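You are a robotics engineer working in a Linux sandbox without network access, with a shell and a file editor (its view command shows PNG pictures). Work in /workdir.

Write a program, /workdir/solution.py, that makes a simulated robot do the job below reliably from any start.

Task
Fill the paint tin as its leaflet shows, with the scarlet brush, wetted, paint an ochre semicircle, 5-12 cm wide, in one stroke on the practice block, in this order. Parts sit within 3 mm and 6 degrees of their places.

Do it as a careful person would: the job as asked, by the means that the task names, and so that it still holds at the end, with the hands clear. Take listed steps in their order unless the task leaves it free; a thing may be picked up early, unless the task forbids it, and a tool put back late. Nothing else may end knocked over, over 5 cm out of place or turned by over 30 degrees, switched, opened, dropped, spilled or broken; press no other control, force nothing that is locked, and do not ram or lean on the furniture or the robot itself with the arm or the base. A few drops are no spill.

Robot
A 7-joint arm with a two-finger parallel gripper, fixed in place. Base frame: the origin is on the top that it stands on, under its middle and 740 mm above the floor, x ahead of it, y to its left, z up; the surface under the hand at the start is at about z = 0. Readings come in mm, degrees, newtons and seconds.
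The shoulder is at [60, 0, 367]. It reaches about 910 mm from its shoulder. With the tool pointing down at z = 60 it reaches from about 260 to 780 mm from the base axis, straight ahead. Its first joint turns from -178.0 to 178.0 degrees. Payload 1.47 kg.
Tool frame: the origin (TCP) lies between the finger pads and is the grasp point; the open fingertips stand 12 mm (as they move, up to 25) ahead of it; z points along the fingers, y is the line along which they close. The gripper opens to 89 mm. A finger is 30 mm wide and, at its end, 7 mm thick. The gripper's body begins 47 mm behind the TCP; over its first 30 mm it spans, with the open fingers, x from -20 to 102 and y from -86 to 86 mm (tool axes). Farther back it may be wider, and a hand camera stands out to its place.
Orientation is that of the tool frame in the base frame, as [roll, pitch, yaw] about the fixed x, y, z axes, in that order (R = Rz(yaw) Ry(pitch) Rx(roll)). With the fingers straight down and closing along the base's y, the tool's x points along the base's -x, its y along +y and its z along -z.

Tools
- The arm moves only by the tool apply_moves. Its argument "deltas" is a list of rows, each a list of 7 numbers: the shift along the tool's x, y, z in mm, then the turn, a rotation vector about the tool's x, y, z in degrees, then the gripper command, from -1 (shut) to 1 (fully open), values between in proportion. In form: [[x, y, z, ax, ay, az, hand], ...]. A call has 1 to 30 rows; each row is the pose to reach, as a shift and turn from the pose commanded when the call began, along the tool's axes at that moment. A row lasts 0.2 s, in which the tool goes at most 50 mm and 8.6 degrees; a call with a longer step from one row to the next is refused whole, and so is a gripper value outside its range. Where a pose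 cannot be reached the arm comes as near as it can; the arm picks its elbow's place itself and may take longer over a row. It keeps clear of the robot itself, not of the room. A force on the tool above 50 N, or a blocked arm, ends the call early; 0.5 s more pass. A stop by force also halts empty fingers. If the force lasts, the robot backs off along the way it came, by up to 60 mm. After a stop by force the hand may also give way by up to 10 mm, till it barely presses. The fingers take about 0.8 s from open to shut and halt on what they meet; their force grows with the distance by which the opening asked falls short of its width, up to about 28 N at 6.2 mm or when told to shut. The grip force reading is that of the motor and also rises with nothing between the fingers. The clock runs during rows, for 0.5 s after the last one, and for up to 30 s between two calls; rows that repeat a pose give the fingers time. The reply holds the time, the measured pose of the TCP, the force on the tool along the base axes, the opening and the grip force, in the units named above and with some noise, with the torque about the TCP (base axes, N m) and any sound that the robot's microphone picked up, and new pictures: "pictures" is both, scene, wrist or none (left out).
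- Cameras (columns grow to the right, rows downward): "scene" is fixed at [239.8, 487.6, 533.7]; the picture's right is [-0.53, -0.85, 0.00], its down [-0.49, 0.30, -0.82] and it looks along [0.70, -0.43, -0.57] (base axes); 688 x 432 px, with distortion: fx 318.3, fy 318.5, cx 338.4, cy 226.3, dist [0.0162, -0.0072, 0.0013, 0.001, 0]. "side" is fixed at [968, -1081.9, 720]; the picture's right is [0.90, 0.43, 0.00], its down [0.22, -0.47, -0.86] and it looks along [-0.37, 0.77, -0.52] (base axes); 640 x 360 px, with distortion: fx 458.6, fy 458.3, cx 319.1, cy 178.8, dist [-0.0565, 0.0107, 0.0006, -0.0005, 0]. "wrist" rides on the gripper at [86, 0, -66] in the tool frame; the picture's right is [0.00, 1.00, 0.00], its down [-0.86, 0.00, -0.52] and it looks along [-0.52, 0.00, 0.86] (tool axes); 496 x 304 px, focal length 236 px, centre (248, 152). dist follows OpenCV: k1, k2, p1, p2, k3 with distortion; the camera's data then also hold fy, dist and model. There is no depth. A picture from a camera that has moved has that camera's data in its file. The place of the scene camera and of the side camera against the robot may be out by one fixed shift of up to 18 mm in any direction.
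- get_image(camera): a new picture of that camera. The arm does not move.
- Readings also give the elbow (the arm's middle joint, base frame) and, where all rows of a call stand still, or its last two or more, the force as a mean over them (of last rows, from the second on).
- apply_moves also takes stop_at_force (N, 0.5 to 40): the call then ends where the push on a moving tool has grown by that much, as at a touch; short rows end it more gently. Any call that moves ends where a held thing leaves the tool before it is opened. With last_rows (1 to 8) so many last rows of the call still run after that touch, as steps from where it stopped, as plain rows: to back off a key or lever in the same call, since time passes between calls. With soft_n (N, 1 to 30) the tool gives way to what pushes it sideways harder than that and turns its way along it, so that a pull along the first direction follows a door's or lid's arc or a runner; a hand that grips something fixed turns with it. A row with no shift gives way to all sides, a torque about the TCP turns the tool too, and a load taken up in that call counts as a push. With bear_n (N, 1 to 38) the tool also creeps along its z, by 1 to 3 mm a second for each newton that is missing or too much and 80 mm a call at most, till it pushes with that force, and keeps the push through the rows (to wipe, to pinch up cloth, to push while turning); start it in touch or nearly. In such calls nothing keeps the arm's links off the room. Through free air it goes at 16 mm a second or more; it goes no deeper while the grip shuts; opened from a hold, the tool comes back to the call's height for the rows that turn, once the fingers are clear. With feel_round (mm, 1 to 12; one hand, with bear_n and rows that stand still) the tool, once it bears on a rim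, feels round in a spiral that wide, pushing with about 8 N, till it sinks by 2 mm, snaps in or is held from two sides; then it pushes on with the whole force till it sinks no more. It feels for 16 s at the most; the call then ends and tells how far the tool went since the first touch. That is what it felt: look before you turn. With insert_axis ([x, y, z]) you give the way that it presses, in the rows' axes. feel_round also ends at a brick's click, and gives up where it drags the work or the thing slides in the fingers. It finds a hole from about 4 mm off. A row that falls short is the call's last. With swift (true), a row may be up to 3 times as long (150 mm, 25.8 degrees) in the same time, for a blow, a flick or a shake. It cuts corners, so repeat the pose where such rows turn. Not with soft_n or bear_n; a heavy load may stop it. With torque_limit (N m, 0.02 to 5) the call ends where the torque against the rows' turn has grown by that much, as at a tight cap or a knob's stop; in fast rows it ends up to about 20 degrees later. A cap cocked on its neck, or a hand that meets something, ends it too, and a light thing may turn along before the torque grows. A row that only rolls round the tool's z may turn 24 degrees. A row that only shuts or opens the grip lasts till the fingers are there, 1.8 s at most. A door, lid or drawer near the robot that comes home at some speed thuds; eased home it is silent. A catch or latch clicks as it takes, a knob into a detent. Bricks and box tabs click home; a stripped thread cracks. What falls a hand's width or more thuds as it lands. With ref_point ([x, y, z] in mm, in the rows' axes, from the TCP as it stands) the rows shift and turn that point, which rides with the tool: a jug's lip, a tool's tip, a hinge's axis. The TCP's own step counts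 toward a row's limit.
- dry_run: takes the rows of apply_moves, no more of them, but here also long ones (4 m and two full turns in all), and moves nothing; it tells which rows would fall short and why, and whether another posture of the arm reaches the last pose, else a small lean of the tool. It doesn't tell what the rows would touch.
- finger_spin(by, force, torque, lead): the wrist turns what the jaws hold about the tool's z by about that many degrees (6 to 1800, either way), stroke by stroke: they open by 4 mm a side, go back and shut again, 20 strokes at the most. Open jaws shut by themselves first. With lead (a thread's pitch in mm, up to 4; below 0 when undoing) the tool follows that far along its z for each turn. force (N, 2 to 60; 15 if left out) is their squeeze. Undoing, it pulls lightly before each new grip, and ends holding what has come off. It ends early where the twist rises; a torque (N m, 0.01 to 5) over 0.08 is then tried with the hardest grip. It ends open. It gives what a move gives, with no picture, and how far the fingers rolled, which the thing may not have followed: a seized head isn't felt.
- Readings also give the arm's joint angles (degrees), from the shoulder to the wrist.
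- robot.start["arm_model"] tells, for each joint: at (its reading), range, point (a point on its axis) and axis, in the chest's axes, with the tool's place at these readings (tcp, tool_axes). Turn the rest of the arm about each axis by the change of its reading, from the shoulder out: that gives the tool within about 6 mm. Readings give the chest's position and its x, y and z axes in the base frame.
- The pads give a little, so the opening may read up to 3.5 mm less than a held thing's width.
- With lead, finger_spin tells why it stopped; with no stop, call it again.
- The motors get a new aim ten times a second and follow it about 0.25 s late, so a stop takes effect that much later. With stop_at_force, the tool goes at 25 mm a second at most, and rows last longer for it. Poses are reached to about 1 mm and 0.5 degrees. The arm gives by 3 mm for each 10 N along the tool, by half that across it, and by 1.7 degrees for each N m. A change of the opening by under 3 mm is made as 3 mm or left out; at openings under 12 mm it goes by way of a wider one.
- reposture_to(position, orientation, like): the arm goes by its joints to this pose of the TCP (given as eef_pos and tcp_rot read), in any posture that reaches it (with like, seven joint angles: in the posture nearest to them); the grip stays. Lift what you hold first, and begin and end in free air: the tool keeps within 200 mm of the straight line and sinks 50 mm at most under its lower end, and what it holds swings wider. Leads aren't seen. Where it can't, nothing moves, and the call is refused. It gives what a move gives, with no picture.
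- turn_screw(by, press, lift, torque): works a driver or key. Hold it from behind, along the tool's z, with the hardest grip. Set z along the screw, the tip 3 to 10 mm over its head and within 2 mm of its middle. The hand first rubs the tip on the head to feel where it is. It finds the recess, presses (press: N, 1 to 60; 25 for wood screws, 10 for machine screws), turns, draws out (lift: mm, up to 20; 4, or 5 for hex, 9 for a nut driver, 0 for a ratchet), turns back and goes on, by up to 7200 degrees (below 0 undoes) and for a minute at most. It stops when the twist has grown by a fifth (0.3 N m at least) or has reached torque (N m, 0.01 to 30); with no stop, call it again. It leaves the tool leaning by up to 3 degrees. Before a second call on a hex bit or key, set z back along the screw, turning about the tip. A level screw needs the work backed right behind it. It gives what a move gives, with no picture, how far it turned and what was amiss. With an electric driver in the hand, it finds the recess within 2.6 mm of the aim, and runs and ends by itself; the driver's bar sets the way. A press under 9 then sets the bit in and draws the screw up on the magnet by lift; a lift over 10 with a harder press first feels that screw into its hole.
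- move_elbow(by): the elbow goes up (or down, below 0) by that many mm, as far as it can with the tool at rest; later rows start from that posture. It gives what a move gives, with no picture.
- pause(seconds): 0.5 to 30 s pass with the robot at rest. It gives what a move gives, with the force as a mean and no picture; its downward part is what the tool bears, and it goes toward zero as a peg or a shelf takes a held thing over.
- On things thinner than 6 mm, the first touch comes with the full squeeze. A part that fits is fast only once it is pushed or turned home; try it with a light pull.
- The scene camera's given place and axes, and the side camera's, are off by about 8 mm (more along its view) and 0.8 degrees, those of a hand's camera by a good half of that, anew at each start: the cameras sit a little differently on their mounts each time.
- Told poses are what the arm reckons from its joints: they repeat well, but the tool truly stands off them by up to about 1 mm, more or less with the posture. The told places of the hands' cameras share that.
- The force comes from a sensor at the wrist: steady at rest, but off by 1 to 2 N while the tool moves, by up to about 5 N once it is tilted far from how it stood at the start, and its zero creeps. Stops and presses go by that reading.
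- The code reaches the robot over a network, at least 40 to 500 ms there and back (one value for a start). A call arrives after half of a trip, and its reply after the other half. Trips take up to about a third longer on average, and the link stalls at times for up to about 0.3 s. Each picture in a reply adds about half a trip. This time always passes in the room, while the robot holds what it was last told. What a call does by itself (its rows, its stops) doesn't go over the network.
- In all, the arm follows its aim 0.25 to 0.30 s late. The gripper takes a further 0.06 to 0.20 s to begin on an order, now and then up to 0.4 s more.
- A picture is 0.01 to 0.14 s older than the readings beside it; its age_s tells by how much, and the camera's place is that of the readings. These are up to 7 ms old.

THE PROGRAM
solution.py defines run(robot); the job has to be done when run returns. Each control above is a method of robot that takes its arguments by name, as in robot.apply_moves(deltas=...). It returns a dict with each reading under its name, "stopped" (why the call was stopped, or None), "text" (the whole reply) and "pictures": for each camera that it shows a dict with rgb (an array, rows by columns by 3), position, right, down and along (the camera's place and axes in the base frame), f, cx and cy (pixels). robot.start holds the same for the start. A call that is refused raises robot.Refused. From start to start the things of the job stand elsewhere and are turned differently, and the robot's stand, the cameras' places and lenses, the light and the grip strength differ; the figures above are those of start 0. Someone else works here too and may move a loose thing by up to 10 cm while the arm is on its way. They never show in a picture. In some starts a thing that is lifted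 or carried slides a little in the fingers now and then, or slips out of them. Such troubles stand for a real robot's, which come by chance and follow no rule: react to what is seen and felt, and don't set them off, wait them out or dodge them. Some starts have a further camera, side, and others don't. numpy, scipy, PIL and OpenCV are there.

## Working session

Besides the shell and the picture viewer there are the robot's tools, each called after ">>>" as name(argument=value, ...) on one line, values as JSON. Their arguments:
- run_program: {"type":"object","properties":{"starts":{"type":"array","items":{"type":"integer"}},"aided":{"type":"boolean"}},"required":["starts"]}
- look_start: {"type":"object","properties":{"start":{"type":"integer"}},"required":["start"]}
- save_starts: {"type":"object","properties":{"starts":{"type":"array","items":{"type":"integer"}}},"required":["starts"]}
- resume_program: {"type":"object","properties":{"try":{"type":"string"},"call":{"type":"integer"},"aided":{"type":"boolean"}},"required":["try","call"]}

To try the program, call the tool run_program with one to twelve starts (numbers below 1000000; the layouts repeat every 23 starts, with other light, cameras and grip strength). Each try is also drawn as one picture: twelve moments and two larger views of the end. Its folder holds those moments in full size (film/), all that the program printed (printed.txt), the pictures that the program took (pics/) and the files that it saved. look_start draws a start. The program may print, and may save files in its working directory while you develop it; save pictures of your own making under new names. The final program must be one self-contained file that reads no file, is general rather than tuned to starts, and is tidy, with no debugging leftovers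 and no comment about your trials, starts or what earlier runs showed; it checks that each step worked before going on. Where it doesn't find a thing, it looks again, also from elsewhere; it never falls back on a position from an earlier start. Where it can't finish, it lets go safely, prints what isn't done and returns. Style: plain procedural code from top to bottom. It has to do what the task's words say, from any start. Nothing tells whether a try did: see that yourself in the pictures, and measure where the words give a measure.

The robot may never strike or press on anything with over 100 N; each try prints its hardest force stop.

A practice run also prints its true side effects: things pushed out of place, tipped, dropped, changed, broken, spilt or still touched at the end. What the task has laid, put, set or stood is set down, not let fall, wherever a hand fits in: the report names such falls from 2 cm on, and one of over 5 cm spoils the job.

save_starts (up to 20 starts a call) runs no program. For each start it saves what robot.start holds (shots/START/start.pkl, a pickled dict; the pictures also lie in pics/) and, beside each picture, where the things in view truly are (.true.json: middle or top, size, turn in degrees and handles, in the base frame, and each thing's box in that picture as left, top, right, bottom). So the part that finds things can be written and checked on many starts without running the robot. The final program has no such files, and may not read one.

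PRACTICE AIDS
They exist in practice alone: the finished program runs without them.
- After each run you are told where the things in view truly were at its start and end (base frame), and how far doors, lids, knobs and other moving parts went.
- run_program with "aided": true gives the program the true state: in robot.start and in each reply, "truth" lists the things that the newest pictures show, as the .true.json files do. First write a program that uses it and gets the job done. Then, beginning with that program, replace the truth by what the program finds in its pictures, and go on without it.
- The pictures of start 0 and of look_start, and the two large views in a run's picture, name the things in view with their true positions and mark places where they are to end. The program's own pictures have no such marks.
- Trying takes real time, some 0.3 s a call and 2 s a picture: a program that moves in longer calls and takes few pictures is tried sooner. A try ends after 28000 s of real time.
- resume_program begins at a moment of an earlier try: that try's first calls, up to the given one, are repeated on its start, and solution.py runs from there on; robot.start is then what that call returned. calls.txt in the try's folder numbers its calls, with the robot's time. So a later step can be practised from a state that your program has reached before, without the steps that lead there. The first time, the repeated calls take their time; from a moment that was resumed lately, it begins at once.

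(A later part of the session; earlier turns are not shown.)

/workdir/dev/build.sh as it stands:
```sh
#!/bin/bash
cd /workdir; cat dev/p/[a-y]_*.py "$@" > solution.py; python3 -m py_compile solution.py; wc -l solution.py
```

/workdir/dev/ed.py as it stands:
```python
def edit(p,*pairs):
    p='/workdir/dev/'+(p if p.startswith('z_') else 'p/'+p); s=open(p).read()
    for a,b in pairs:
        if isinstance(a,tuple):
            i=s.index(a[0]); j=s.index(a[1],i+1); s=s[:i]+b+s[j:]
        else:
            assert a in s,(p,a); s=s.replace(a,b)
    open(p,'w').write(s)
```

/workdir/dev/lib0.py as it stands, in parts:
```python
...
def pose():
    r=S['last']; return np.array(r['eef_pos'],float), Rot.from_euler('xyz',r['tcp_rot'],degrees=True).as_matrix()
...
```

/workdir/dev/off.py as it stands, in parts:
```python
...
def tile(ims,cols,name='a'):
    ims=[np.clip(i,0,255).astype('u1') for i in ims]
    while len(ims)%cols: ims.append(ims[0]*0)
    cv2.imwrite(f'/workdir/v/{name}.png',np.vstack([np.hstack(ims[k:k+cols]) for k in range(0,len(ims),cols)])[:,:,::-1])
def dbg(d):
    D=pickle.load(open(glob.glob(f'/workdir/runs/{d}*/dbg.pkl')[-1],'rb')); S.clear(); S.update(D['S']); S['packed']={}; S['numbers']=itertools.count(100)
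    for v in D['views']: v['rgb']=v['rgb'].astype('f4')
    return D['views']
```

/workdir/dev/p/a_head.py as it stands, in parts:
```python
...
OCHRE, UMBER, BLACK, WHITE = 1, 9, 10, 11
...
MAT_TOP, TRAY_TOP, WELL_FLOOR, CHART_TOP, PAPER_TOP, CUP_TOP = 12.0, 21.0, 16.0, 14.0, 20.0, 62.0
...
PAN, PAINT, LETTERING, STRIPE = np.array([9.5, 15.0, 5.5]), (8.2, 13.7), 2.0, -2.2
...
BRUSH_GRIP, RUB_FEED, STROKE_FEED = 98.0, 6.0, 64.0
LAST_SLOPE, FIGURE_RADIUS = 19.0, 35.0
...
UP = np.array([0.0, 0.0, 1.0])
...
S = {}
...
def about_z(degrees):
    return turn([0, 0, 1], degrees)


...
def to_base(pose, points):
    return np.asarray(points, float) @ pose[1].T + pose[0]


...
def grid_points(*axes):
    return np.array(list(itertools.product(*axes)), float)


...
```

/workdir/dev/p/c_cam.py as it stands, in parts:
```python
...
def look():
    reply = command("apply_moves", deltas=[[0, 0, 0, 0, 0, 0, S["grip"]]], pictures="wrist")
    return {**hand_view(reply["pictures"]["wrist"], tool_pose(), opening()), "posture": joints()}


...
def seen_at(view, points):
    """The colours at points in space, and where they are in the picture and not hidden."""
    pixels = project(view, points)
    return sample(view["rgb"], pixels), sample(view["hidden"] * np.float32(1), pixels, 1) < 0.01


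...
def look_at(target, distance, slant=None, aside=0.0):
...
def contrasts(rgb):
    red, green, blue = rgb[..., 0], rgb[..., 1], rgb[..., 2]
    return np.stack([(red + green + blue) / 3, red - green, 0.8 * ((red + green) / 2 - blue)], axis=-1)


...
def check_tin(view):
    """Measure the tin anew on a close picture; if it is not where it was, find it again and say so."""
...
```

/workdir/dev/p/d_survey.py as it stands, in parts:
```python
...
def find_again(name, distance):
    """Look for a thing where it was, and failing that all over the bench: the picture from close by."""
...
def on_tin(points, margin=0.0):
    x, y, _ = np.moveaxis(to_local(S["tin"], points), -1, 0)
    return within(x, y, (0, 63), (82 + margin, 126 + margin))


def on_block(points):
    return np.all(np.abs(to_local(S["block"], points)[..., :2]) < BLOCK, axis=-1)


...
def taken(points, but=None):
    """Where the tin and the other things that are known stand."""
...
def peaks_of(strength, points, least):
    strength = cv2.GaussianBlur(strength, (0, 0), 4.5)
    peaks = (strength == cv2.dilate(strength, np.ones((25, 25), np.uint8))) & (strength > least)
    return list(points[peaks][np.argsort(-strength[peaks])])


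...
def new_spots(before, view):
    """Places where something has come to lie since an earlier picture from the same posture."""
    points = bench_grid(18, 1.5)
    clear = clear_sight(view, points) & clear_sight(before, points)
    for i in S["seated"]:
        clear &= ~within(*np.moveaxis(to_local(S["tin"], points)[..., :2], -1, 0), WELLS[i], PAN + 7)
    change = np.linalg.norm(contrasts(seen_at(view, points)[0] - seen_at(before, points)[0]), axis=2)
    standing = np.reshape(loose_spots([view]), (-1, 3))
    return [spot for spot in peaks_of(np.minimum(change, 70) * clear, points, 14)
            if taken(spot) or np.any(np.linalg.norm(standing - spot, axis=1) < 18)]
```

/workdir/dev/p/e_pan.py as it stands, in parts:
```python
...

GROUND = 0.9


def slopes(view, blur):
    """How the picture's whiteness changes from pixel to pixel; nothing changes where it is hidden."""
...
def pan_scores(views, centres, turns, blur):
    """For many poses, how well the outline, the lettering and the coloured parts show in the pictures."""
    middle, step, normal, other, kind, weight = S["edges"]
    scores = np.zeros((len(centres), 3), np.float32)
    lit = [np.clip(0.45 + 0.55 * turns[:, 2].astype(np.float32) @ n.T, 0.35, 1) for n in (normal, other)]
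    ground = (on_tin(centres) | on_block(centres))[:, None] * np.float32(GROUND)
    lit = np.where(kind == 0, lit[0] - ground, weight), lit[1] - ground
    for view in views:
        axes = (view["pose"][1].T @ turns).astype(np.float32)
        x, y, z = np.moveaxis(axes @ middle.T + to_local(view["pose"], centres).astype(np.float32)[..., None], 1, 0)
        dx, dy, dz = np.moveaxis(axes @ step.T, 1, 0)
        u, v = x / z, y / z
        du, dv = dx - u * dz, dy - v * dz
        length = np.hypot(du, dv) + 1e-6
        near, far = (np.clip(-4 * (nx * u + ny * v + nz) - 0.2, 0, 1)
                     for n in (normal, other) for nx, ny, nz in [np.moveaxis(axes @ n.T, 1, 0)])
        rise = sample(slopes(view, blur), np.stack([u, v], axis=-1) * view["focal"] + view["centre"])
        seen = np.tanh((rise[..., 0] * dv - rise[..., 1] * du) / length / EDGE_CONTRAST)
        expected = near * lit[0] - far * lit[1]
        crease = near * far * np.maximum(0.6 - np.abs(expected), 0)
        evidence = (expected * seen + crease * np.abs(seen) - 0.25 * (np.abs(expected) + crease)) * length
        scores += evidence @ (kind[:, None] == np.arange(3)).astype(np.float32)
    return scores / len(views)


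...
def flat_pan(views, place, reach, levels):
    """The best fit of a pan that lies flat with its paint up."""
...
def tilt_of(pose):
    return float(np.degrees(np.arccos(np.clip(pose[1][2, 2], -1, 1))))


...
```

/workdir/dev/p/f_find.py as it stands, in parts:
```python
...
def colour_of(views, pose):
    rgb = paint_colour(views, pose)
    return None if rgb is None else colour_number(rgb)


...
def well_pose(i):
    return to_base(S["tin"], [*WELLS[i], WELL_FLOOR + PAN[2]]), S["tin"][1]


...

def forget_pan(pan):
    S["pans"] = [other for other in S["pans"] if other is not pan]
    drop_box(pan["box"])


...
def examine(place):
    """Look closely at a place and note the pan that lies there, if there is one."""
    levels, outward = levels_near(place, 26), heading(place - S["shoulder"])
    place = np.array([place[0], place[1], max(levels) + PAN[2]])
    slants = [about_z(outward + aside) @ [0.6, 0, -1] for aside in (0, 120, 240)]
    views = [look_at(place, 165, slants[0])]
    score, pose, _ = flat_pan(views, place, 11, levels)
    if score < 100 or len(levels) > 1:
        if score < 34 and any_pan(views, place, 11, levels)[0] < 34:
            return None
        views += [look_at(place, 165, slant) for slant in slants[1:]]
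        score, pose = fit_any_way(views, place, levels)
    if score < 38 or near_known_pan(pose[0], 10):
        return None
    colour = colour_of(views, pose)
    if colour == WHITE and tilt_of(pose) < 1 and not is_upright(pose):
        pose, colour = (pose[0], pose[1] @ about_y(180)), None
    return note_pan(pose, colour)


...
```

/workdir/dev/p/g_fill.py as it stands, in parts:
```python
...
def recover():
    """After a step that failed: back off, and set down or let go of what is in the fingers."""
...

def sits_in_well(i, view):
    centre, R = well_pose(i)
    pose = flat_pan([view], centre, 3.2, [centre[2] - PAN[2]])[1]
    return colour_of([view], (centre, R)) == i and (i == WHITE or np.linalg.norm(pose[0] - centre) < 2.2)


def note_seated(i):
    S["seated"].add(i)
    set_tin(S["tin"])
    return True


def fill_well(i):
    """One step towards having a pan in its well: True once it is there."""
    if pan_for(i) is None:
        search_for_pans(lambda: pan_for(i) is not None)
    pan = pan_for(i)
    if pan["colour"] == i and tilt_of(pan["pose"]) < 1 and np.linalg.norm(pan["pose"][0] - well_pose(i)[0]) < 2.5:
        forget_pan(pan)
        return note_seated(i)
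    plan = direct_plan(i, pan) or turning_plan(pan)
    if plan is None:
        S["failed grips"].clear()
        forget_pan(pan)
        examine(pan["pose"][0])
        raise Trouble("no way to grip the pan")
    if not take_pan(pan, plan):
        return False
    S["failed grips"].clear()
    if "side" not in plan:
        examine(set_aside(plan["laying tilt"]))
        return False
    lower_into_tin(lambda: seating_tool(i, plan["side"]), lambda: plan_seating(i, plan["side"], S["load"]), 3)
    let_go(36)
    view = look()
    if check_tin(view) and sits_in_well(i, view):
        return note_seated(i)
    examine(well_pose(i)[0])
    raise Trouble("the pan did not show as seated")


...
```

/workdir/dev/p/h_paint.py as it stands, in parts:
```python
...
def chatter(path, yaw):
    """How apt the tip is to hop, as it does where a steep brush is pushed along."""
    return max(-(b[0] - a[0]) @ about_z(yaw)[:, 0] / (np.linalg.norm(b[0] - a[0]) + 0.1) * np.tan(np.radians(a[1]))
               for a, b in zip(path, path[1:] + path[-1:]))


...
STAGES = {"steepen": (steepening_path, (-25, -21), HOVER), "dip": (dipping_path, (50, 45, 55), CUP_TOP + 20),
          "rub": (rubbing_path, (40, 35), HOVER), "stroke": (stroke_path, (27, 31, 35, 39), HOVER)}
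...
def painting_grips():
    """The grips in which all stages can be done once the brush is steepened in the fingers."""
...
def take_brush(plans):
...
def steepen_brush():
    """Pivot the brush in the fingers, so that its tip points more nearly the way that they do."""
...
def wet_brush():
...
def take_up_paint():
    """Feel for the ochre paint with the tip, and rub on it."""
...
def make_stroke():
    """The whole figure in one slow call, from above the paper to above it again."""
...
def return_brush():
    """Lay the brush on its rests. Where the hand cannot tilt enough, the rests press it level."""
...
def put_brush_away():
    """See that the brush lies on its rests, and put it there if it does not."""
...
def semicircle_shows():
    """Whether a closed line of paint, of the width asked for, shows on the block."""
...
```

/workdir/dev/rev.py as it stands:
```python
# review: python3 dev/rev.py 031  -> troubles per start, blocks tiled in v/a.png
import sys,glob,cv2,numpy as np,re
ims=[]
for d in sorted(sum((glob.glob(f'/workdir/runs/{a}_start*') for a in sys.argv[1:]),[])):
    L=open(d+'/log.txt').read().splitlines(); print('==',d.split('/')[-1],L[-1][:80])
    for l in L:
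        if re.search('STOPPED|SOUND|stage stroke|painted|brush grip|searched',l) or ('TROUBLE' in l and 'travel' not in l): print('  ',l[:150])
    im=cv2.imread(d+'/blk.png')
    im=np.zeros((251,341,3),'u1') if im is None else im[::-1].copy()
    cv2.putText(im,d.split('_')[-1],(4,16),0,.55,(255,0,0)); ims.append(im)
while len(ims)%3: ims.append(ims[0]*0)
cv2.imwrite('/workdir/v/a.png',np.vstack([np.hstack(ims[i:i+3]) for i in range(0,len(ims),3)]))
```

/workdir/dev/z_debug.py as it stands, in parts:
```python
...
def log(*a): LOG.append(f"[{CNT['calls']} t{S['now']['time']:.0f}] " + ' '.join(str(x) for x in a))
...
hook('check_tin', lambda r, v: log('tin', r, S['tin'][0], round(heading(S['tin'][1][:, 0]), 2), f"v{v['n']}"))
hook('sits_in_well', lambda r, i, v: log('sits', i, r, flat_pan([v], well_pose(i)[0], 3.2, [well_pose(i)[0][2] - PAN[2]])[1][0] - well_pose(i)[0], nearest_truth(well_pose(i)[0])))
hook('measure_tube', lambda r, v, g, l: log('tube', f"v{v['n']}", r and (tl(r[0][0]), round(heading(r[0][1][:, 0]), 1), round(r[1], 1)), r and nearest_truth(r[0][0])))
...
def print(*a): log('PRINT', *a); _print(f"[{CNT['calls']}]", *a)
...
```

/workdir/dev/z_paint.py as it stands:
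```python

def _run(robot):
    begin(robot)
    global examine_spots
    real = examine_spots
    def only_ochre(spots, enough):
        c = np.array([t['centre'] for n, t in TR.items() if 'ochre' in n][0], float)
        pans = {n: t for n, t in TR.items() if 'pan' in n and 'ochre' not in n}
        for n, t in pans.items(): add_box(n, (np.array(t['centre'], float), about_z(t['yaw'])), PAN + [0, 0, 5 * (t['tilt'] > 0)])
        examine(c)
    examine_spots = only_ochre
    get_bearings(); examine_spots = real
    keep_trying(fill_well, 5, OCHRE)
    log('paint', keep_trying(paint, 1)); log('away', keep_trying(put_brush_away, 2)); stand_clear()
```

```bash
cd /workdir && python3 - <<'EOF'
exec(open('/workdir/dev/ed.py').read())
edit('e_pan.py',("""    ground = (on_tin(centres) | on_block(centres))[:, None] * np.float32(GROUND)
    lit = np.where(kind == 0, lit[0] - ground, weight), lit[1] - ground
""","""    pale_ground = (on_tin(centres) | on_block(centres))[:, None] * np.float32(0.5)
    lit = np.where(kind == 0, lit[0] - pale_ground, weight), lit[1] - pale_ground
"""),("GROUND = 0.9\n\n\n",""))
edit('f_find.py',("if score < 38 or near_known_pan","if score < 38 + 10 * (tilt_of(pose) > 45 and on_tin(pose[0])) or near_known_pan"))
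edit('d_survey.py',
("""    change = np.linalg.norm(contrasts(seen_at(view, points)[0] - seen_at(before, points)[0]), axis=2)
""","""    now, then = seen_at(view, points)[0], seen_at(before, points)[0]
    change = np.linalg.norm(contrasts(now - np.clip(now, cv2.erode(then, None), cv2.dilate(then, None))), axis=2)
"""),
("""peaks_of(np.minimum(change, 70) * clear, points, 14)
            if taken(spot) or""","""peaks_of(np.minimum(change, 70) * clear, points, 20)
            if taken(spot, "leaflet") or"""))
edit('g_fill.py',
(("def sits_in_well","def note_seated"),'''def sits_in_well(i, view):
    """Whether paint of the right colour shows squarely in a well; white paint has no outline to go by."""
    centre, R = well_pose(i)
    shifts = grid_points(np.arange(-5, 6), np.arange(-5, 6), (0,))
    best = shifts[pan_scores([view], centre + shifts, np.tile(R, (len(shifts), 1, 1)), 0.6)[:, 2].argmax()]
    return colour_of([view], (centre, R)) == i and (i == WHITE or np.linalg.norm(best) < 2.5)


'''),
("""    view = look()
    if check_tin(view) and sits_in_well(i, view):
        return note_seated(i)
""","""    view = look()
    check_tin(view)
    if sits_in_well(i, view) or sits_in_well(i, look_at(well_pose(i)[0], 165)):
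        return note_seated(i)
"""),
("""        forget_pan(pan)
        examine(pan["pose"][0])
        raise""","""        forget_pan(pan)
        if pan["colour"] == i:
            examine(pan["pose"][0])
        raise"""))
edit('z_debug.py',("flat_pan([v], well_pose(i)[0], 3.2, [well_pose(i)[0][2] - PAN[2]])[1][0] - well_pose(i)[0], ",""))
EOF
cat > dev/t36.py <<'EOF'
exec(open('dev/off.py').read())
import re
for d in sorted(glob.glob('runs/028_*')+glob.glob('runs/031_*')+glob.glob('runs/035_*')):
    V=dbg(d.split('/')[-1]); L=open(d+'/log.txt').read().splitlines(); out=[]
    for a,b in zip(L,L[1:]):
        m=re.search(r'sits (\d+)',b)
        if m:
            k=int(re.search(r'v(\d+)',a)[1]); i=int(m[1]); S['tin']=V[min(k+1,len(V)-1)]['tin']
            centre,R=well_pose(i); shifts = grid_points(np.arange(-5, 6), np.arange(-5, 6), (0,))
            best = shifts[pan_scores([V[k]], centre + shifts, np.tile(R, (len(shifts), 1, 1)), 0.6)[:, 2].argmax()]
            out.append(f"{np.linalg.norm(best):.1f}"+('' if sits_in_well(i,V[k]) else 'F'))
    print(d[5:],' '.join(out))
EOF
python3 dev/t36.py; for s in 24 30 35 36 31; do echo == $s; grep -E "inhand|touch|stage|rows" runs/035_start$s/log.txt | tail -14 | grep -v "stage dip\|stage steepen" | cut -c1-150; done
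```

```text
028_start18 1.0 1.0 1.0 0.0 1.0 1.0 1.0 1.0 1.0 0.0 0.0 5.7
028_start22 1.0 0.0 1.0 0.0 0.0 0.0 1.0 0.0 0.0 0.0 0.0 6.4
028_start4 1.4 0.0 0.0 0.0 1.4 0.0 1.4 0.0 1.0 0.0 1.0 6.4
031_start23 1.0 0.0 1.0 0.0 1.0 0.0 0.0 1.0 0.0 1.0 0.0 5.1
031_start25 1.0 0.0 1.0 1.0 0.0 1.0 1.0 1.0 1.0 1.0 0.0 5.7
031_start26 1.4 1.4 0.0 0.0 0.0 0.0 1.0 1.0 1.0 0.0 0.0 5.8
031_start28 0.0 0.0 1.0 1.0 0.0 1.0 0.0 1.0 1.0 1.0 0.0 6.4
031_start29 0.0 1.0 1.0 1.0 1.0 0.0 0.0 1.0 1.0 0.0 0.0 5.4
031_start39 1.0 1.0 1.0 1.0 1.0 0.0 0.0 1.0 1.0 1.0 0.0 5.0
035_start24 0.0 1.0 1.0 1.0 0.0 1.0 1.0 1.0 1.0 1.0 0.0 5.7
035_start30 1.0 1.0 2.0 1.0 1.0 1.0 0.0 0.0 0.0 0.0 1.0 5.8
035_start31 1.0 1.0 1.0 0.0 1.0 1.4 0.0 1.0 1.0 1.0 1.0 6.4
035_start32 0.0 1.0 0.0 0.0 1.0 1.4 0.0 0.0 1.0 1.0 0.0 5.7
035_start34 1.0 2.2 1.0 0.0 1.0 0.0 0.0 1.0 1.0 0.0 0.0 5.1
035_start35 0.0 0.0 0.0 0.0 0.0 1.0 0.0 1.0 1.0 1.0 1.0 5.1
035_start36 0.0 0.0 1.0 0.0 0.0 1.0 0.0 0.0 0.0 0.0 1.0 6.4
035_start38 1.0 1.4 0.0
== 24
[432 t820] rows False [-0.1, -0.1, 0.7] [ 0.6 -0.2 -0.2]
[433 t822] inhand steepen_brush mid [3.3 0.6 3.4] model [2.1 0.  3.4] angle 45.5 model 45.0 tip err [0.7 0.7 0.6] 9.9
[444 t844] stage rub 340 40 1 [  26.   30.    1.  114.    3.   38. -136.] [180.0, 45.0, 11.8, 13.2]
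[446 t850] touch 0.5 [-0.5, 0.3, 0.1] 9.9
[447 t855] rows False [-0.5, -0.7, 1.6] [-0.  -0.7  0.2]
[448 t861] rows False [-0.3, 0.4, 0.0] [-0.4  0.1  0. ]
[449 t866] rows False [-0.5, 0.2, 0.1] [ 0.5  0.8 -0. ]
[450 t868] inhand take_up_paint mid [0.  1.2 4.7] model [1.1 0.  4.4] angle 37.7 model 39.4 tip err [ 0.7  1.5 -2.1] 9.5
[453 t877] stage stroke 260 27 51 [  0.  42.   7. 103.  24.  34. -95.] [180.0, 39.4, 11.8, 13.2]
[454 t886] rows False [-0.4, 0.4, -0.2] [-0.7 -0.4  0. ]
[455 t888] inhand make_stroke mid [-2.  -0.  15.8] model [-0.8  0.  18.7] angle -22.5 model -23.6 tip err [-0.4  1.5 -1.2] 9.5
[460 t900] touch -0.93 [-0.4, 0.2, -0.2] 9.5
== 30
[457 t1006] rows False [-0.3, -0.4, 1.2] [-0.1 -0.1 -0.6]
[458 t1008] inhand steepen_brush mid [ 2.5 -0.1  2.5] model [1.9 0.  3.8] angle 46.0 model 45.0 tip err [-0.7  0.5 -0.1] 9.7
[469 t1032] stage rub 340 40 1 [  26.   30.    1.  114.    3.   39. -136.] [180.0, 45.0, 11.3, 13.2]
[471 t1037] touch 0.14 [-0.4, -0.5, 0.6] 9.7
[472 t1043] rows False [0.3, -0.8, 1.1] [ 0.7 -0.3  0.2]
[473 t1049] rows False [0.1, -0.5, 0.6] [-0.2 -0.  -0.3]
[474 t1055] rows False [-0.3, -0.5, 0.3] [-0.4  0.5  0. ]
[475 t1056] inhand take_up_paint mid [ 1.8 -0.8  3.7] model [1.  0.  4.8] angle 39.2 model 39.1 tip err [ 0.8 -1.  -1. ] 9.7
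[478 t1066] stage stroke 260 27 53 [  1.  42.   7. 102.  24.  34. -94.] [180.0, 39.1, 11.3, 13.2]
[479 t1076] rows False [-0.6, -1.0, 0.1] [-0.6  0.4 -0.5]
[480 t1078] inhand make_stroke mid [-1.5  0.1 15.7] model [-0.9  0.  18.6] angle -23.0 model -23.9 tip err [-0.   0.8 -1.5] 9.7
[486 t1092] touch -0.78 [-0.6, -0.1, 0.5] 9.7
== 35
[457 t931] rows False [-0.8, -3.4, 0.0] [ 0.1 -0.6  0.1]
[458 t933] inhand steepen_brush mid [4.9 0.4 5.8] model [1.9 0.  3.8] angle 45.7 model 45.0 tip err [2.1 1.5 2.9] 9.8
[469 t959] stage rub 160 40 0 [-15.  10.  -0. 148.  -1.  19.   5.] [180.0, 45.0, 11.3, 13.2]
[471 t964] touch 1.93 [0.0, -0.1, 0.4] 9.8
[472 t970] rows False [0.0, -0.1, 0.7] [0.4 0.1 0.5]
[473 t976] rows False [0.0, -0.1, 0.7] [-0.   0.1 -0.1]
[474 t981] rows False [-0.2, -0.1, 0.6] [-1.1 -0.7  0.1]
[475 t983] inhand take_up_paint mid [4.3 0.5 8.6] model [1.2 0.  4.5] angle 36.7 model 40.7 tip err [ 7.4  0.4 -1.3] 9.8
[480 t993] stage stroke 220 27 52 [ -49.   46.    6.   93.   23.   41. -102.] [180.0, 40.7, 11.3, 13.2]
[481 t1003] rows False [-0.3, -0.6, -0.4] [-1.2  1.2 -0.3]
[482 t1004] inhand make_stroke mid [ 2.4  0.2 15.6] model [-1.   0.  18.3] angle -23.4 model -22.3 tip err [ 2.6  5.1 -4.4] 9.8
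[487 t1018] touch -0.93 [1.5, 0.2, 2.1] 9.8
== 36
[456 t824] rows False [-0.3, 0.2, 1.6] [ 0.1  0.1 -0.1]
[457 t826] inhand steepen_brush mid [1.9 0.1 0.8] model [3.  0.  1.2] angle 46.7 model 45.0 tip err [-3.2  0.5  1.7] 9.8
[467 t846] stage rub 20 40 1 [  55.   28.    1.  117.    3.   37. -146.] [180.0, 45.0, 15.0, 13.2]
[469 t850] touch 2.63 [0.1, 0.1, 0.5] 9.8
[470 t856] rows False [-0.1, 0.1, 1.0] [-0.9  0.1  1. ]
[471 t862] rows False [0.0, 0.1, 0.5] [ 1.1  0.4 -0.7]
[472 t867] rows False [0.0, 0.1, 1.0] [-0.4 -0.1  0.3]
[473 t868] inhand take_up_paint mid [1.5 0.5 3.1] model [2.2 0.  2. ] angle 39.4 model 41.4 tip err [ 1.5  1.1 -1.5] 9.8
[477 t876] stage stroke 300 35 80 [  33.   -3.    0.  170.   45.   18. -130.] [180.0, 41.4, 15.0, 13.2]
[478 t886] rows False [0.1, 0.1, 0.0] [0.2 0.6 0. ]
[479 t888] inhand make_stroke mid [-1.7  0.4 15.7] model [-0.8  0.  19.5] angle -19.3 model -21.6 tip err [ 0.  -9.3  0.2] 9.8
[483 t897] touch -1.51 [-0.1, 0.2, 0.3] 9.8
== 31
[435 t803] rows False [1.1, -0.8, 1.3] [-0.3  0.3  0.4]
[436 t805] inhand steepen_brush mid [ 2.6  0.3 -0.1] model [3.  0.  1.2] angle 46.6 model 45.0 tip err [-2.4 -0.1  0.7] 9.6
[445 t824] stage rub 320 40 2 [   3.   23.    1.  125.    3.   34. -139.] [180.0, 45.0, 15.0, 13.2]
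[447 t829] touch 0.82 [1.0, 0.2, 0.2] 9.6
[448 t834] rows False [0.2, 0.2, 0.3] [ 0.3 -0.4  0.4]
[449 t840] rows False [1.3, 0.3, -0.1] [0.  0.1 0.7]
[450 t845] rows False [0.5, 0.7, 0.2] [-1.1 -0.1 -0.3]
[451 t847] inhand take_up_paint mid [1.1 0.8 2.3] model [1.9 0.  2.3] angle 38.7 model 39.7 tip err [ 0.3  0.3 -1.5] 9.6
[456 t854] stage stroke 280 27 74 [ -43.    8.    2.  156.   22.   32. -161.] [180.0, 39.7, 15.0, 13.2]
[457 t864] rows False [0.9, -0.3, -2.1] [-0.9 -0.5  0.3]
[458 t865] inhand make_stroke mid [-3.1  0.  15.2] model [-0.6  0.  19.9] angle -20.2 model -23.3 tip err [-1.1 11.   0.4] 9.6
[468 t885] touch -1.66 [0.7, -0.9, -0.7] 9.6
```

```bash
cd /workdir && sed -i 's/np.linalg.norm(best) < 2.5/np.linalg.norm(best) < 3.1/' dev/p/g_fill.py; for d in runs/031_* runs/032_* runs/035_*; do echo $d $(grep "took" $d/log.txt | tail -1 | cut -d']' -f2) $(grep "stage stroke" $d/log.txt | cut -d']' -f2 | cut -c1-24); done; python3 - <<'EOF'
import cv2,numpy as np
ims=[]
for s in (24,36):
    im=cv2.imread(f'/workdir/runs/035_start{s}/blk.png')[::-1]
    im=im[60:200,60:280] if s==24 else im[10:150,10:230]
    ims.append(cv2.resize(im,None,fx=2.5,fy=2.5,interpolation=cv2.INTER_CUBIC))
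cv2.imwrite('/workdir/v/a.png',np.hstack(ims))
EOF
```

```text
runs/031_start23 took 9.6 28.0 stage stroke 240 45 13
runs/031_start25 took 9.6 28.0 stage stroke 280 45 12
runs/031_start26 took 9.6 28.1 stage stroke 320 45 23
runs/031_start28 took 9.6 27.8 stage stroke 320 45 23
runs/031_start29 took 9.5 27.3 stage stroke 260 45 25
runs/031_start39 took 9.5 24.1 stage stroke 320 40 49
runs/032_start10 took 9.6 27.8 stage stroke 260 27 80
runs/032_start18 took 9.7 22.0 stage stroke 260 27 52
runs/032_start25 took 9.6 27.6 stage stroke 240 27 49
runs/032_start3 took 9.7 27.8
runs/035_start24 took 9.5 27.6 stage stroke 260 27 51
runs/035_start30 took 9.7 27.7 stage stroke 260 27 53
runs/035_start31 took 9.6 28.1 stage stroke 280 27 74
runs/035_start32 took 9.6 23.8 stage stroke 320 35 77
runs/035_start34 took 9.4 24.1 stage stroke 280 27 71
runs/035_start35 took 9.8 23.2 stage stroke 220 27 52
runs/035_start36 took 9.8 27.2 stage stroke 300 35 80
runs/035_start38 took 30.0 27.5
```

View /workdir/v/a.png

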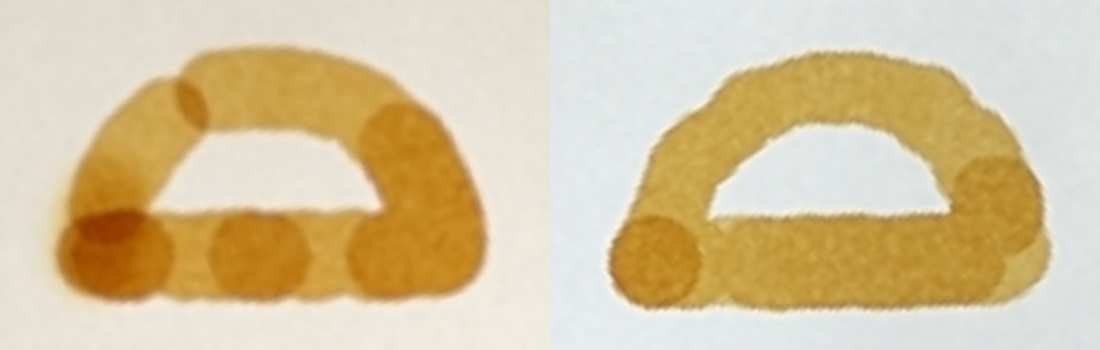

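```bash
cd /workdir && cat > dev/z_e.py <<'EOF'

X = {}
def stroke_path(hold, yaw, slope):
    centre, R = S["block"]
    R = R @ about_z(180 * (R[:, 0] @ S["tin"][1][:, 0] < 0))
    n, m = X['rows']
    angles = np.linspace(0, np.pi, n + 1)
    figure = np.r_[np.c_[-np.cos(angles), np.sin(angles), 0 * angles], grid_points(np.linspace(1, -1, m + 1)[1:], (0,), (0,))]
    paths = []
    for mirror, order in itertools.product((1, -1), (1, -1)):
        tips = X['shift'] + FIGURE_RADIUS * (figure[::order] * [mirror, 1, 1] - [0, 0.5, 0])
        run = np.r_[0, np.cumsum(np.linalg.norm(np.diff(tips, axis=0), axis=1))]
        tips = to_base((centre + UP * PAPER_TOP, R), tips)
        landing = [(tips[0], slope, feed) for feed in (-6, -3, 0)]
        paths.append(landing + [(tip, slope + (LAST_SLOPE - slope) * part, 3 + (STROKE_FEED - 3) * part) for tip, part in zip(tips, run / run[-1])])
    return min(paths, key=lambda path: chatter(path, yaw))
STAGES['stroke'] = (stroke_path, *STAGES['stroke'][1:])
def paint():
    find_again("cup", 190)
    for shift, (grip, rows, feed) in zip(((-41, 29, 0), (41, 29, 0), (-41, -29, 0), (41, -29, 0)), VARIANTS):
        X.update(shift=np.array(shift), rows=rows); globals().update(BRUSH_GRIP=grip, STROKE_FEED=feed, FIGURE_RADIUS=30.)
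        try:
            put_brush_away(); take_brush(painting_grips()); steepen_brush(); wet_brush(); take_up_paint(); make_stroke(); return_brush()
        except Trouble as e: print(e); recover()
    semicircle_shows(); return True
VARIANTS = [(98., (9, 3), 30.), (112., (9, 3), 30.), (98., (16, 9), 30.), (88., (9, 3), 30.)]
EOF
dev/build.sh dev/z_debug.py dev/z_paint.py dev/z_e.py
```

```text
2161 solution.py
```

>>> run_program(starts=[0,2,7,12,18,24], aided=true)

```text
start 0: the program ran to its end; ended at 715 s after 265 calls; force stops 0; side effects: none; picture: runs/036_start0/film.png
truly, at the start (base frame, mm): studio paint tin middle [501.0, -149.0, 17.0], turned -45.0 degrees; lemon yellow whole pan middle [238.0, 6.0, 18.0], turned -120.0 degrees; yellow ochre whole pan middle [226.0, 84.0, 18.0], turned 141.0 degrees; orange whole pan middle [423.0, 45.0, 18.0], turned -73.0 degrees; cadmium red whole pan middle [348.0, 174.0, 18.0], turned 84.0 degrees; rose whole pan middle [233.0, -52.0, 6.0], turned 75.0 degrees; violet whole pan middle [253.0, -119.0, 6.0], turned -110.0 degrees; cobalt blue whole pan middle [371.0, 127.0, 18.0], turned -123.0 degrees; turquoise whole pan middle [346.0, -29.0, 18.0], turned -84.0 degrees; sap green whole pan middle [408.0, -73.0, 18.0], turned -130.0 degrees; burnt umber whole pan middle [418.0, -207.0, 6.0], turned 23.0 degrees; lamp black whole pan middle [482.0, -267.0, 6.0], turned -143.0 degrees; chinese white whole pan middle [644.0, 14.0, 18.0], turned 107.0 degrees; travel brush tube middle [468.0, 99.0, 24.0], turned -45.0 degrees; scarlet brush middle [759.0, -281.0, 27.0], turned 135.0 degrees; practice block middle [638.0, -302.0, 16.0], turned -45.0 degrees
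truly, at the end (base frame, mm): studio paint tin middle [501.0, -149.0, 17.0], turned -45.0 degrees; lemon yellow whole pan middle [238.0, 6.0, 18.0], turned -120.0 degrees; yellow ochre whole pan middle [502.0, -99.0, 22.0], turned 135.0 degrees; orange whole pan middle [423.0, 45.0, 18.0], turned -73.0 degrees; cadmium red whole pan middle [348.0, 174.0, 18.0], turned 84.0 degrees; rose whole pan middle [233.0, -52.0, 6.0], turned 75.0 degrees; violet whole pan middle [253.0, -119.0, 6.0], turned -110.0 degrees; cobalt blue whole pan middle [371.0, 127.0, 18.0], turned -123.0 degrees; turquoise whole pan middle [346.0, -29.0, 18.0], turned -84.0 degrees; sap green whole pan middle [408.0, -73.0, 18.0], turned -130.0 degrees; burnt umber whole pan middle [418.0, -207.0, 6.0], turned 23.0 degrees; lamp black whole pan middle [482.0, -267.0, 6.0], turned -143.0 degrees; chinese white whole pan middle [644.0, 14.0, 18.0], turned 107.0 degrees; travel brush tube middle [468.0, 99.0, 24.0], turned -45.0 degrees; scarlet brush middle [559.0, -392.0, 13.0], turned -180.0 degrees; practice block middle [638.0, -302.0, 16.0], turned -45.0 degrees
[156] the place cannot be reached
[244] the brush's rests cannot be reached
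[245] While backing off: the brush's rests cannot be reached
[250] While backing off: the brush's rests cannot be reached
[251] While backing off: the brush's rests cannot be reached
real 748 cpu 114 calls 252 looks 42

start 2: the program ran to its end; ended at 561 s after 226 calls; force stops 0; side effects: none; picture: runs/036_start2/film.png
truly, at the start (base frame, mm): studio paint tin middle [490.0, 230.0, 17.0], turned 0.0 degrees; lemon yellow whole pan middle [389.0, 127.0, 6.0], turned 126.0 degrees; yellow ochre whole pan middle [165.0, 206.0, 18.0], turned 116.0 degrees; orange whole pan middle [450.0, 475.0, 13.0], turned -22.0 degrees; cadmium red whole pan middle [193.0, 417.0, 18.0], turned 153.0 degrees; rose whole pan middle [169.0, 153.0, 18.0], turned -171.0 degrees; violet whole pan middle [568.0, 135.0, 13.0], turned 155.0 degrees; cobalt blue whole pan middle [245.0, 424.0, 18.0], turned -46.0 degrees; turquoise whole pan middle [119.0, 257.0, 18.0], turned -43.0 degrees; sap green whole pan middle [236.0, 217.0, 18.0], turned 142.0 degrees; burnt umber whole pan middle [297.0, 122.0, 10.0], turned 122.0 degrees; lamp black whole pan middle [235.0, 134.0, 13.0], turned 141.0 degrees; chinese white whole pan middle [367.0, 345.0, 18.0], turned -120.0 degrees; travel brush tube middle [290.0, 380.0, 24.0], turned 0.0 degrees; scarlet brush middle [765.0, 320.0, 27.0], turned 180.0 degrees; practice block middle [695.0, 220.0, 16.0], turned 0.0 degrees
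truly, at the end (base frame, mm): studio paint tin middle [490.0, 230.0, 17.0], turned 0.0 degrees; lemon yellow whole pan middle [389.0, 127.0, 6.0], turned 126.0 degrees; yellow ochre whole pan middle [455.0, 266.0, 22.0], turned 0.0 degrees; orange whole pan middle [450.0, 476.0, 13.0], turned -22.0 degrees; cadmium red whole pan middle [193.0, 417.0, 18.0], turned 153.0 degrees; rose whole pan middle [169.0, 153.0, 18.0], turned -171.0 degrees; violet whole pan middle [568.0, 134.0, 13.0], turned 156.0 degrees; cobalt blue whole pan middle [245.0, 424.0, 18.0], turned -46.0 degrees; turquoise whole pan middle [119.0, 257.0, 18.0], turned -43.0 degrees; sap green whole pan middle [236.0, 217.0, 18.0], turned 142.0 degrees; burnt umber whole pan middle [297.0, 122.0, 10.0], turned 122.0 degrees; lamp black whole pan middle [235.0, 134.0, 13.0], turned 141.0 degrees; chinese white whole pan middle [367.0, 345.0, 18.0], turned -120.0 degrees; travel brush tube middle [290.0, 380.0, 24.0], turned 0.0 degrees; scarlet brush middle [766.0, 319.0, 27.0], turned 180.0 degrees; practice block middle [695.0, 220.0, 16.0], turned 0.0 degrees
[153] the place cannot be reached
[209] no way to hold the brush
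real 566 cpu 85 calls 217 looks 39

start 7: the program ran to its end; ended at 593 s after 249 calls; force stops 0; side effects: none; picture: runs/036_start7/film.png
truly, at the start (base frame, mm): studio paint tin middle [490.0, 230.0, 17.0], turned 0.0 degrees; lemon yellow whole pan middle [270.0, 94.0, 6.0], turned 146.0 degrees; yellow ochre whole pan middle [231.0, 245.0, 18.0], turned -6.0 degrees; orange whole pan middle [550.0, 456.0, 18.0], turned 172.0 degrees; cadmium red whole pan middle [99.0, 302.0, 18.0], turned -133.0 degrees; rose whole pan middle [130.0, 235.0, 18.0], turned -179.0 degrees; violet whole pan middle [328.0, 232.0, 18.0], turned -49.0 degrees; cobalt blue whole pan middle [124.0, 383.0, 18.0], turned 116.0 degrees; turquoise whole pan middle [208.0, 159.0, 18.0], turned -116.0 degrees; sap green whole pan middle [394.0, 128.0, 6.0], turned -166.0 degrees; burnt umber whole pan middle [181.0, 6.0, 6.0], turned 122.0 degrees; lamp black whole pan middle [346.0, 129.0, 6.0], turned -112.0 degrees; chinese white whole pan middle [278.0, 474.0, 13.0], turned 1.0 degrees; travel brush tube middle [290.0, 381.0, 24.0], turned 0.0 degrees; scarlet brush middle [765.0, 320.0, 27.0], turned 180.0 degrees; practice block middle [695.0, 220.0, 16.0], turned 0.0 degrees
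truly, at the end (base frame, mm): studio paint tin middle [490.0, 230.0, 17.0], turned 0.0 degrees; lemon yellow whole pan middle [270.0, 94.0, 6.0], turned 146.0 degrees; yellow ochre whole pan middle [455.0, 266.0, 22.0], turned 0.0 degrees; orange whole pan middle [550.0, 456.0, 18.0], turned 172.0 degrees; cadmium red whole pan middle [99.0, 302.0, 18.0], turned -133.0 degrees; rose whole pan middle [130.0, 235.0, 18.0], turned -179.0 degrees; violet whole pan middle [328.0, 232.0, 18.0], turned -49.0 degrees; cobalt blue whole pan middle [124.0, 383.0, 18.0], turned 116.0 degrees; turquoise whole pan middle [208.0, 159.0, 18.0], turned -116.0 degrees; sap green whole pan middle [394.0, 128.0, 6.0], turned -166.0 degrees; burnt umber whole pan middle [181.0, 6.0, 6.0], turned 122.0 degrees; lamp black whole pan middle [346.0, 129.0, 6.0], turned -112.0 degrees; chinese white whole pan middle [278.0, 474.0, 12.0], turned 0.0 degrees; travel brush tube middle [290.0, 381.0, 24.0], turned 0.0 degrees; scarlet brush middle [766.0, 319.0, 27.0], turned 180.0 degrees; practice block middle [695.0, 220.0, 16.0], turned 0.0 degrees
[73] Trying again: something stopped the arm on its way
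[176] the place cannot be reached
[232] no way to hold the brush
real 592 cpu 87 calls 240 looks 46

start 12: the program ran to its end; ended at 524 s after 213 calls; force stops 0; side effects: none; picture: runs/036_start12/film.png
truly, at the start (base frame, mm): studio paint tin middle [509.0, -184.0, 17.0], turned -45.0 degrees; lemon yellow whole pan middle [315.0, -36.0, 18.0], turned 124.0 degrees; yellow ochre whole pan middle [392.0, -32.0, 18.0], turned 62.0 degrees; orange whole pan middle [423.0, 23.0, 18.0], turned 138.0 degrees; cadmium red whole pan middle [450.0, 148.0, 18.0], turned -131.0 degrees; rose whole pan middle [296.0, 51.0, 18.0], turned 26.0 degrees; violet whole pan middle [306.0, -133.0, 10.0], turned -95.0 degrees; cobalt blue whole pan middle [320.0, 136.0, 18.0], turned -96.0 degrees; turquoise whole pan middle [231.0, 35.0, 18.0], turned 149.0 degrees; sap green whole pan middle [190.0, -201.0, 6.0], turned -172.0 degrees; burnt umber whole pan middle [191.0, -137.0, 6.0], turned -119.0 degrees; lamp black whole pan middle [239.0, -167.0, 6.0], turned 177.0 degrees; chinese white whole pan middle [563.0, 51.0, 18.0], turned 113.0 degrees; travel brush tube middle [474.0, 64.0, 24.0], turned -45.0 degrees; scarlet brush middle [767.0, -315.0, 27.0], turned 135.0 degrees; practice block middle [647.0, -336.0, 16.0], turned -45.0 degrees
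truly, at the end (base frame, mm): studio paint tin middle [509.0, -184.0, 17.0], turned -45.0 degrees; lemon yellow whole pan middle [315.0, -36.0, 18.0], turned 124.0 degrees; yellow ochre whole pan middle [510.0, -133.0, 22.0], turned -45.0 degrees; orange whole pan middle [423.0, 23.0, 18.0], turned 138.0 degrees; cadmium red whole pan middle [450.0, 148.0, 18.0], turned -131.0 degrees; rose whole pan middle [296.0, 51.0, 18.0], turned 26.0 degrees; violet whole pan middle [306.0, -133.0, 10.0], turned -95.0 degrees; cobalt blue whole pan middle [320.0, 136.0, 18.0], turned -96.0 degrees; turquoise whole pan middle [231.0, 35.0, 18.0], turned 149.0 degrees; sap green whole pan middle [190.0, -201.0, 6.0], turned -172.0 degrees; burnt umber whole pan middle [191.0, -137.0, 6.0], turned -119.0 degrees; lamp black whole pan middle [239.0, -167.0, 6.0], turned 177.0 degrees; chinese white whole pan middle [563.0, 51.0, 18.0], turned 113.0 degrees; travel brush tube middle [474.0, 64.0, 24.0], turned -45.0 degrees; scarlet brush middle [766.0, -314.0, 27.0], turned 135.0 degrees; practice block middle [647.0, -336.0, 16.0], turned -45.0 degrees
[139] the place cannot be reached
[196] no way to hold the brush
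real 548 cpu 79 calls 204 looks 36

start 18: the program ran to its end; ended at 601 s after 252 calls; force stops 0; side effects: none; picture: runs/036_start18/film.png
truly, at the start (base frame, mm): studio paint tin middle [505.0, 238.0, 17.0], turned 0.0 degrees; lemon yellow whole pan middle [273.0, 193.0, 18.0], turned 37.0 degrees; yellow ochre whole pan middle [137.0, 220.0, 18.0], turned -92.0 degrees; orange whole pan middle [385.0, 371.0, 18.0], turned 55.0 degrees; cadmium red whole pan middle [136.0, 275.0, 18.0], turned 65.0 degrees; rose whole pan middle [402.0, 134.0, 10.0], turned 65.0 degrees; violet whole pan middle [336.0, 213.0, 18.0], turned -174.0 degrees; cobalt blue whole pan middle [110.0, 341.0, 18.0], turned -176.0 degrees; turquoise whole pan middle [352.0, -43.0, 6.0], turned -135.0 degrees; sap green whole pan middle [671.0, 99.0, 6.0], turned 16.0 degrees; burnt umber whole pan middle [461.0, 127.0, 6.0], turned -23.0 degrees; lamp black whole pan middle [211.0, 155.0, 18.0], turned 84.0 degrees; chinese white whole pan middle [329.0, 351.0, 18.0], turned -114.0 degrees; travel brush tube middle [305.0, 388.0, 24.0], turned 0.0 degrees; scarlet brush middle [780.0, 327.0, 27.0], turned 180.0 degrees; practice block middle [710.0, 227.0, 16.0], turned 0.0 degrees
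truly, at the end (base frame, mm): studio paint tin middle [505.0, 238.0, 17.0], turned 0.0 degrees; lemon yellow whole pan middle [273.0, 193.0, 18.0], turned 37.0 degrees; yellow ochre whole pan middle [469.0, 274.0, 22.0], turned 180.0 degrees; orange whole pan middle [385.0, 371.0, 18.0], turned 55.0 degrees; cadmium red whole pan middle [136.0, 275.0, 18.0], turned 65.0 degrees; rose whole pan middle [402.0, 134.0, 10.0], turned 65.0 degrees; violet whole pan middle [336.0, 213.0, 18.0], turned -174.0 degrees; cobalt blue whole pan middle [110.0, 341.0, 18.0], turned -176.0 degrees; turquoise whole pan middle [352.0, -43.0, 6.0], turned -135.0 degrees; sap green whole pan middle [671.0, 99.0, 6.0], turned 16.0 degrees; burnt umber whole pan middle [461.0, 127.0, 6.0], turned -23.0 degrees; lamp black whole pan middle [211.0, 155.0, 18.0], turned 84.0 degrees; chinese white whole pan middle [329.0, 351.0, 18.0], turned -114.0 degrees; travel brush tube middle [305.0, 388.0, 24.0], turned 0.0 degrees; scarlet brush middle [782.0, 327.0, 27.0], turned 177.0 degrees; practice block middle [710.0, 227.0, 16.0], turned 0.0 degrees
[85] Trying again: something stopped the arm on its way
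[187] no way to hold the brush
[236] no way to hold the brush
real 568 cpu 68 calls 244 looks 48

start 24: the program ran to its end; ended at 518 s after 224 calls; force stops 0; side effects: none; picture: runs/036_start24/film.png
truly, at the start (base frame, mm): studio paint tin middle [490.0, 230.0, 17.0], turned 0.0 degrees; lemon yellow whole pan middle [285.0, 69.0, 6.0], turned 3.0 degrees; yellow ochre whole pan middle [175.0, 28.0, 6.0], turned -94.0 degrees; orange whole pan middle [516.0, 447.0, 18.0], turned -37.0 degrees; cadmium red whole pan middle [254.0, 426.0, 18.0], turned -70.0 degrees; rose whole pan middle [158.0, 193.0, 18.0], turned 166.0 degrees; violet whole pan middle [276.0, 250.0, 18.0], turned -150.0 degrees; cobalt blue whole pan middle [190.0, 420.0, 18.0], turned -53.0 degrees; turquoise whole pan middle [224.0, 256.0, 18.0], turned 140.0 degrees; sap green whole pan middle [363.0, 257.0, 18.0], turned 170.0 degrees; burnt umber whole pan middle [191.0, 138.0, 14.0], turned 6.0 degrees; lamp black whole pan middle [509.0, 129.0, 12.0], turned -28.0 degrees; chinese white whole pan middle [373.0, 408.0, 18.0], turned 90.0 degrees; travel brush tube middle [290.0, 380.0, 24.0], turned 0.0 degrees; scarlet brush middle [765.0, 320.0, 27.0], turned 180.0 degrees; practice block middle [695.0, 220.0, 16.0], turned 0.0 degrees
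truly, at the end (base frame, mm): studio paint tin middle [490.0, 230.0, 17.0], turned 0.0 degrees; lemon yellow whole pan middle [285.0, 69.0, 6.0], turned 3.0 degrees; yellow ochre whole pan middle [455.0, 265.0, 22.0], turned 180.0 degrees; orange whole pan middle [516.0, 447.0, 18.0], turned -37.0 degrees; cadmium red whole pan middle [254.0, 426.0, 18.0], turned -70.0 degrees; rose whole pan middle [158.0, 193.0, 18.0], turned 166.0 degrees; violet whole pan middle [276.0, 250.0, 18.0], turned -150.0 degrees; cobalt blue whole pan middle [190.0, 420.0, 18.0], turned -53.0 degrees; turquoise whole pan middle [224.0, 256.0, 18.0], turned 140.0 degrees; sap green whole pan middle [363.0, 257.0, 18.0], turned 170.0 degrees; burnt umber whole pan middle [191.0, 138.0, 14.0], turned 5.0 degrees; lamp black whole pan middle [509.0, 129.0, 11.0], turned -28.0 degrees; chinese white whole pan middle [373.0, 408.0, 18.0], turned 90.0 degrees; travel brush tube middle [290.0, 380.0, 24.0], turned 0.0 degrees; scarlet brush middle [765.0, 319.0, 27.0], turned 177.0 degrees; practice block middle [695.0, 220.0, 16.0], turned 0.0 degrees
[154] the place cannot be reached
[207] no way to hold the brush
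real 542 cpu 84 calls 215 looks 41
```

```bash
cd /workdir && python3 dev/rev.py 036 > /dev/null; grep -E "brush grip|stage|TROUBLE" runs/036_start0/log.txt | cut -c1-140;  grep -E "brush grip|stage|TROUBLE" runs/036_start2/log.txt | cut -c1-140 | sed -n '1,14p'
```

```text
[108 t265] brush grip [180.0, -19.0, 11.8, 13.2] [ -19.   65.   -2.   64.  -12.   34. -146.]
[112 t276] stage steepen 20 -25 42 [-44.  30.  -2. 115.  -7.  38. 120.] [180.0, -19.0, 11.8, 13.2]
[118 t292] stage dip 40 50 2 [-12.  55.   1.  62.   4.  60. 127.] [180.0, 45.0, 11.8, 13.2]
[125 t308] stage rub 40 40 1 [ -4.  27.  -1. 118.  -3.  37. 138.] [180.0, 45.0, 11.8, 13.2]
[134 t341] stage stroke 160 27 41 [-30.  33.   3. 123.   3.   7. -11.] [180.0, 37.6, 11.8, 13.2]
[156 t412] brush grip [180.0, -19.0, 11.8, 13.2] [ -20.   69.   -2.   56.  -10.   38. -148.]
[156 t412] go_to_stage TROUBLE the place cannot be reached
[156 t412] steepen_brush TROUBLE the place cannot be reached
[172 t467] brush grip [180.0, -19.0, 11.8, 13.2] [ -18.   65.   -3.   64.  -10.   34. -146.]
[176 t478] stage steepen 20 -25 42 [-44.  30.  -2. 115.  -7.  38. 120.] [180.0, -19.0, 11.8, 13.2]
[180 t491] stage dip 40 50 2 [-12.  55.   1.  62.   4.  60. 127.] [180.0, 45.0, 11.8, 13.2]
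[187 t508] stage rub 40 40 1 [ -4.  27.  -1. 118.  -3.  37. 138.] [180.0, 45.0, 11.8, 13.2]
[199 t547] stage stroke 280 27 31 [ -41.   64.    2.   58.   10.   73. -144.] [180.0, 39.4, 11.8, 13.2]
[218 t617] brush grip [180.0, -19.0, 11.8, 13.2] [ -18.   64.   -2.   67.  -11.   33. -145.]
[222 t628] stage steepen 20 -25 33 [-45.  29.  -2. 116.  -7.  38. 120.] [180.0, -19.0, 11.8, 13.2]
[226 t640] stage dip 20 50 19 [-13.  56.   1.  61.   3.  58. 147.] [180.0, 45.0, 11.8, 13.2]
[233 t656] stage rub 40 40 2 [ -5.  27.  -1. 120.  -3.  35. 137.] [180.0, 45.0, 11.8, 13.2]
[242 t690] stage stroke 180 27 41 [-49.  46.  12. 102.  24.  17. -64.] [180.0, 44.4, 11.8, 13.2]
[103 t238] brush grip [180.0, -22.0, 11.3, 13.2] [  28.   69.   -2.   58.  -14.   34. -143.]
[107 t249] stage steepen 80 -25 44 [  1.  34.  -1. 108.  -4.  39. 104.] [180.0, -22.0, 11.3, 13.2]
[113 t265] stage dip 180 50 1 [34. 47.  1. 74.  3. 63. 33.] [180.0, 45.0, 11.3, 13.2]
[122 t283] stage rub 220 40 0 [ 35.  10.   0. 147.   1.  20.  -5.] [180.0, 45.0, 11.3, 13.2]
[131 t313] stage stroke 200 27 40 [ 22.  35.  -1. 123.  -0.  -0.   1.] [180.0, 42.8, 11.3, 13.2]
[153 t382] brush grip [180.0, -22.0, 11.3, 13.2] [  26.   73.   -0.   50.  -14.   38. -144.]
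[153 t382] go_to_stage TROUBLE the place cannot be reached
[153 t382] steepen_brush TROUBLE the place cannot be reached
[169 t434] brush grip [180.0, -22.0, 11.3, 13.2] [  27.   69.   -1.   57.  -15.   35. -142.]
[171 t439] stage steepen 300 -25 46 [  16.   33.    1.  109.    4.   38. -106.] [180.0, -22.0, 11.3, 13.2]
[178 t457] stage dip 260 50 2 [ 31.  49.  -1.  72.  -4.  63. -48.] [180.0, 45.0, 11.3, 13.2]
[187 t475] stage rub 220 40 1 [ 29.  11.   0. 147.   2.  20. -12.] [180.0, 45.0, 11.3, 13.2]
[197 t511] stage stroke 320 27 31 [   5.   63.    2.   59.   10.   70. -138.] [180.0, 37.3, 11.3, 13.2]
[209 t547] take_brush TROUBLE no way to hold the brush
```

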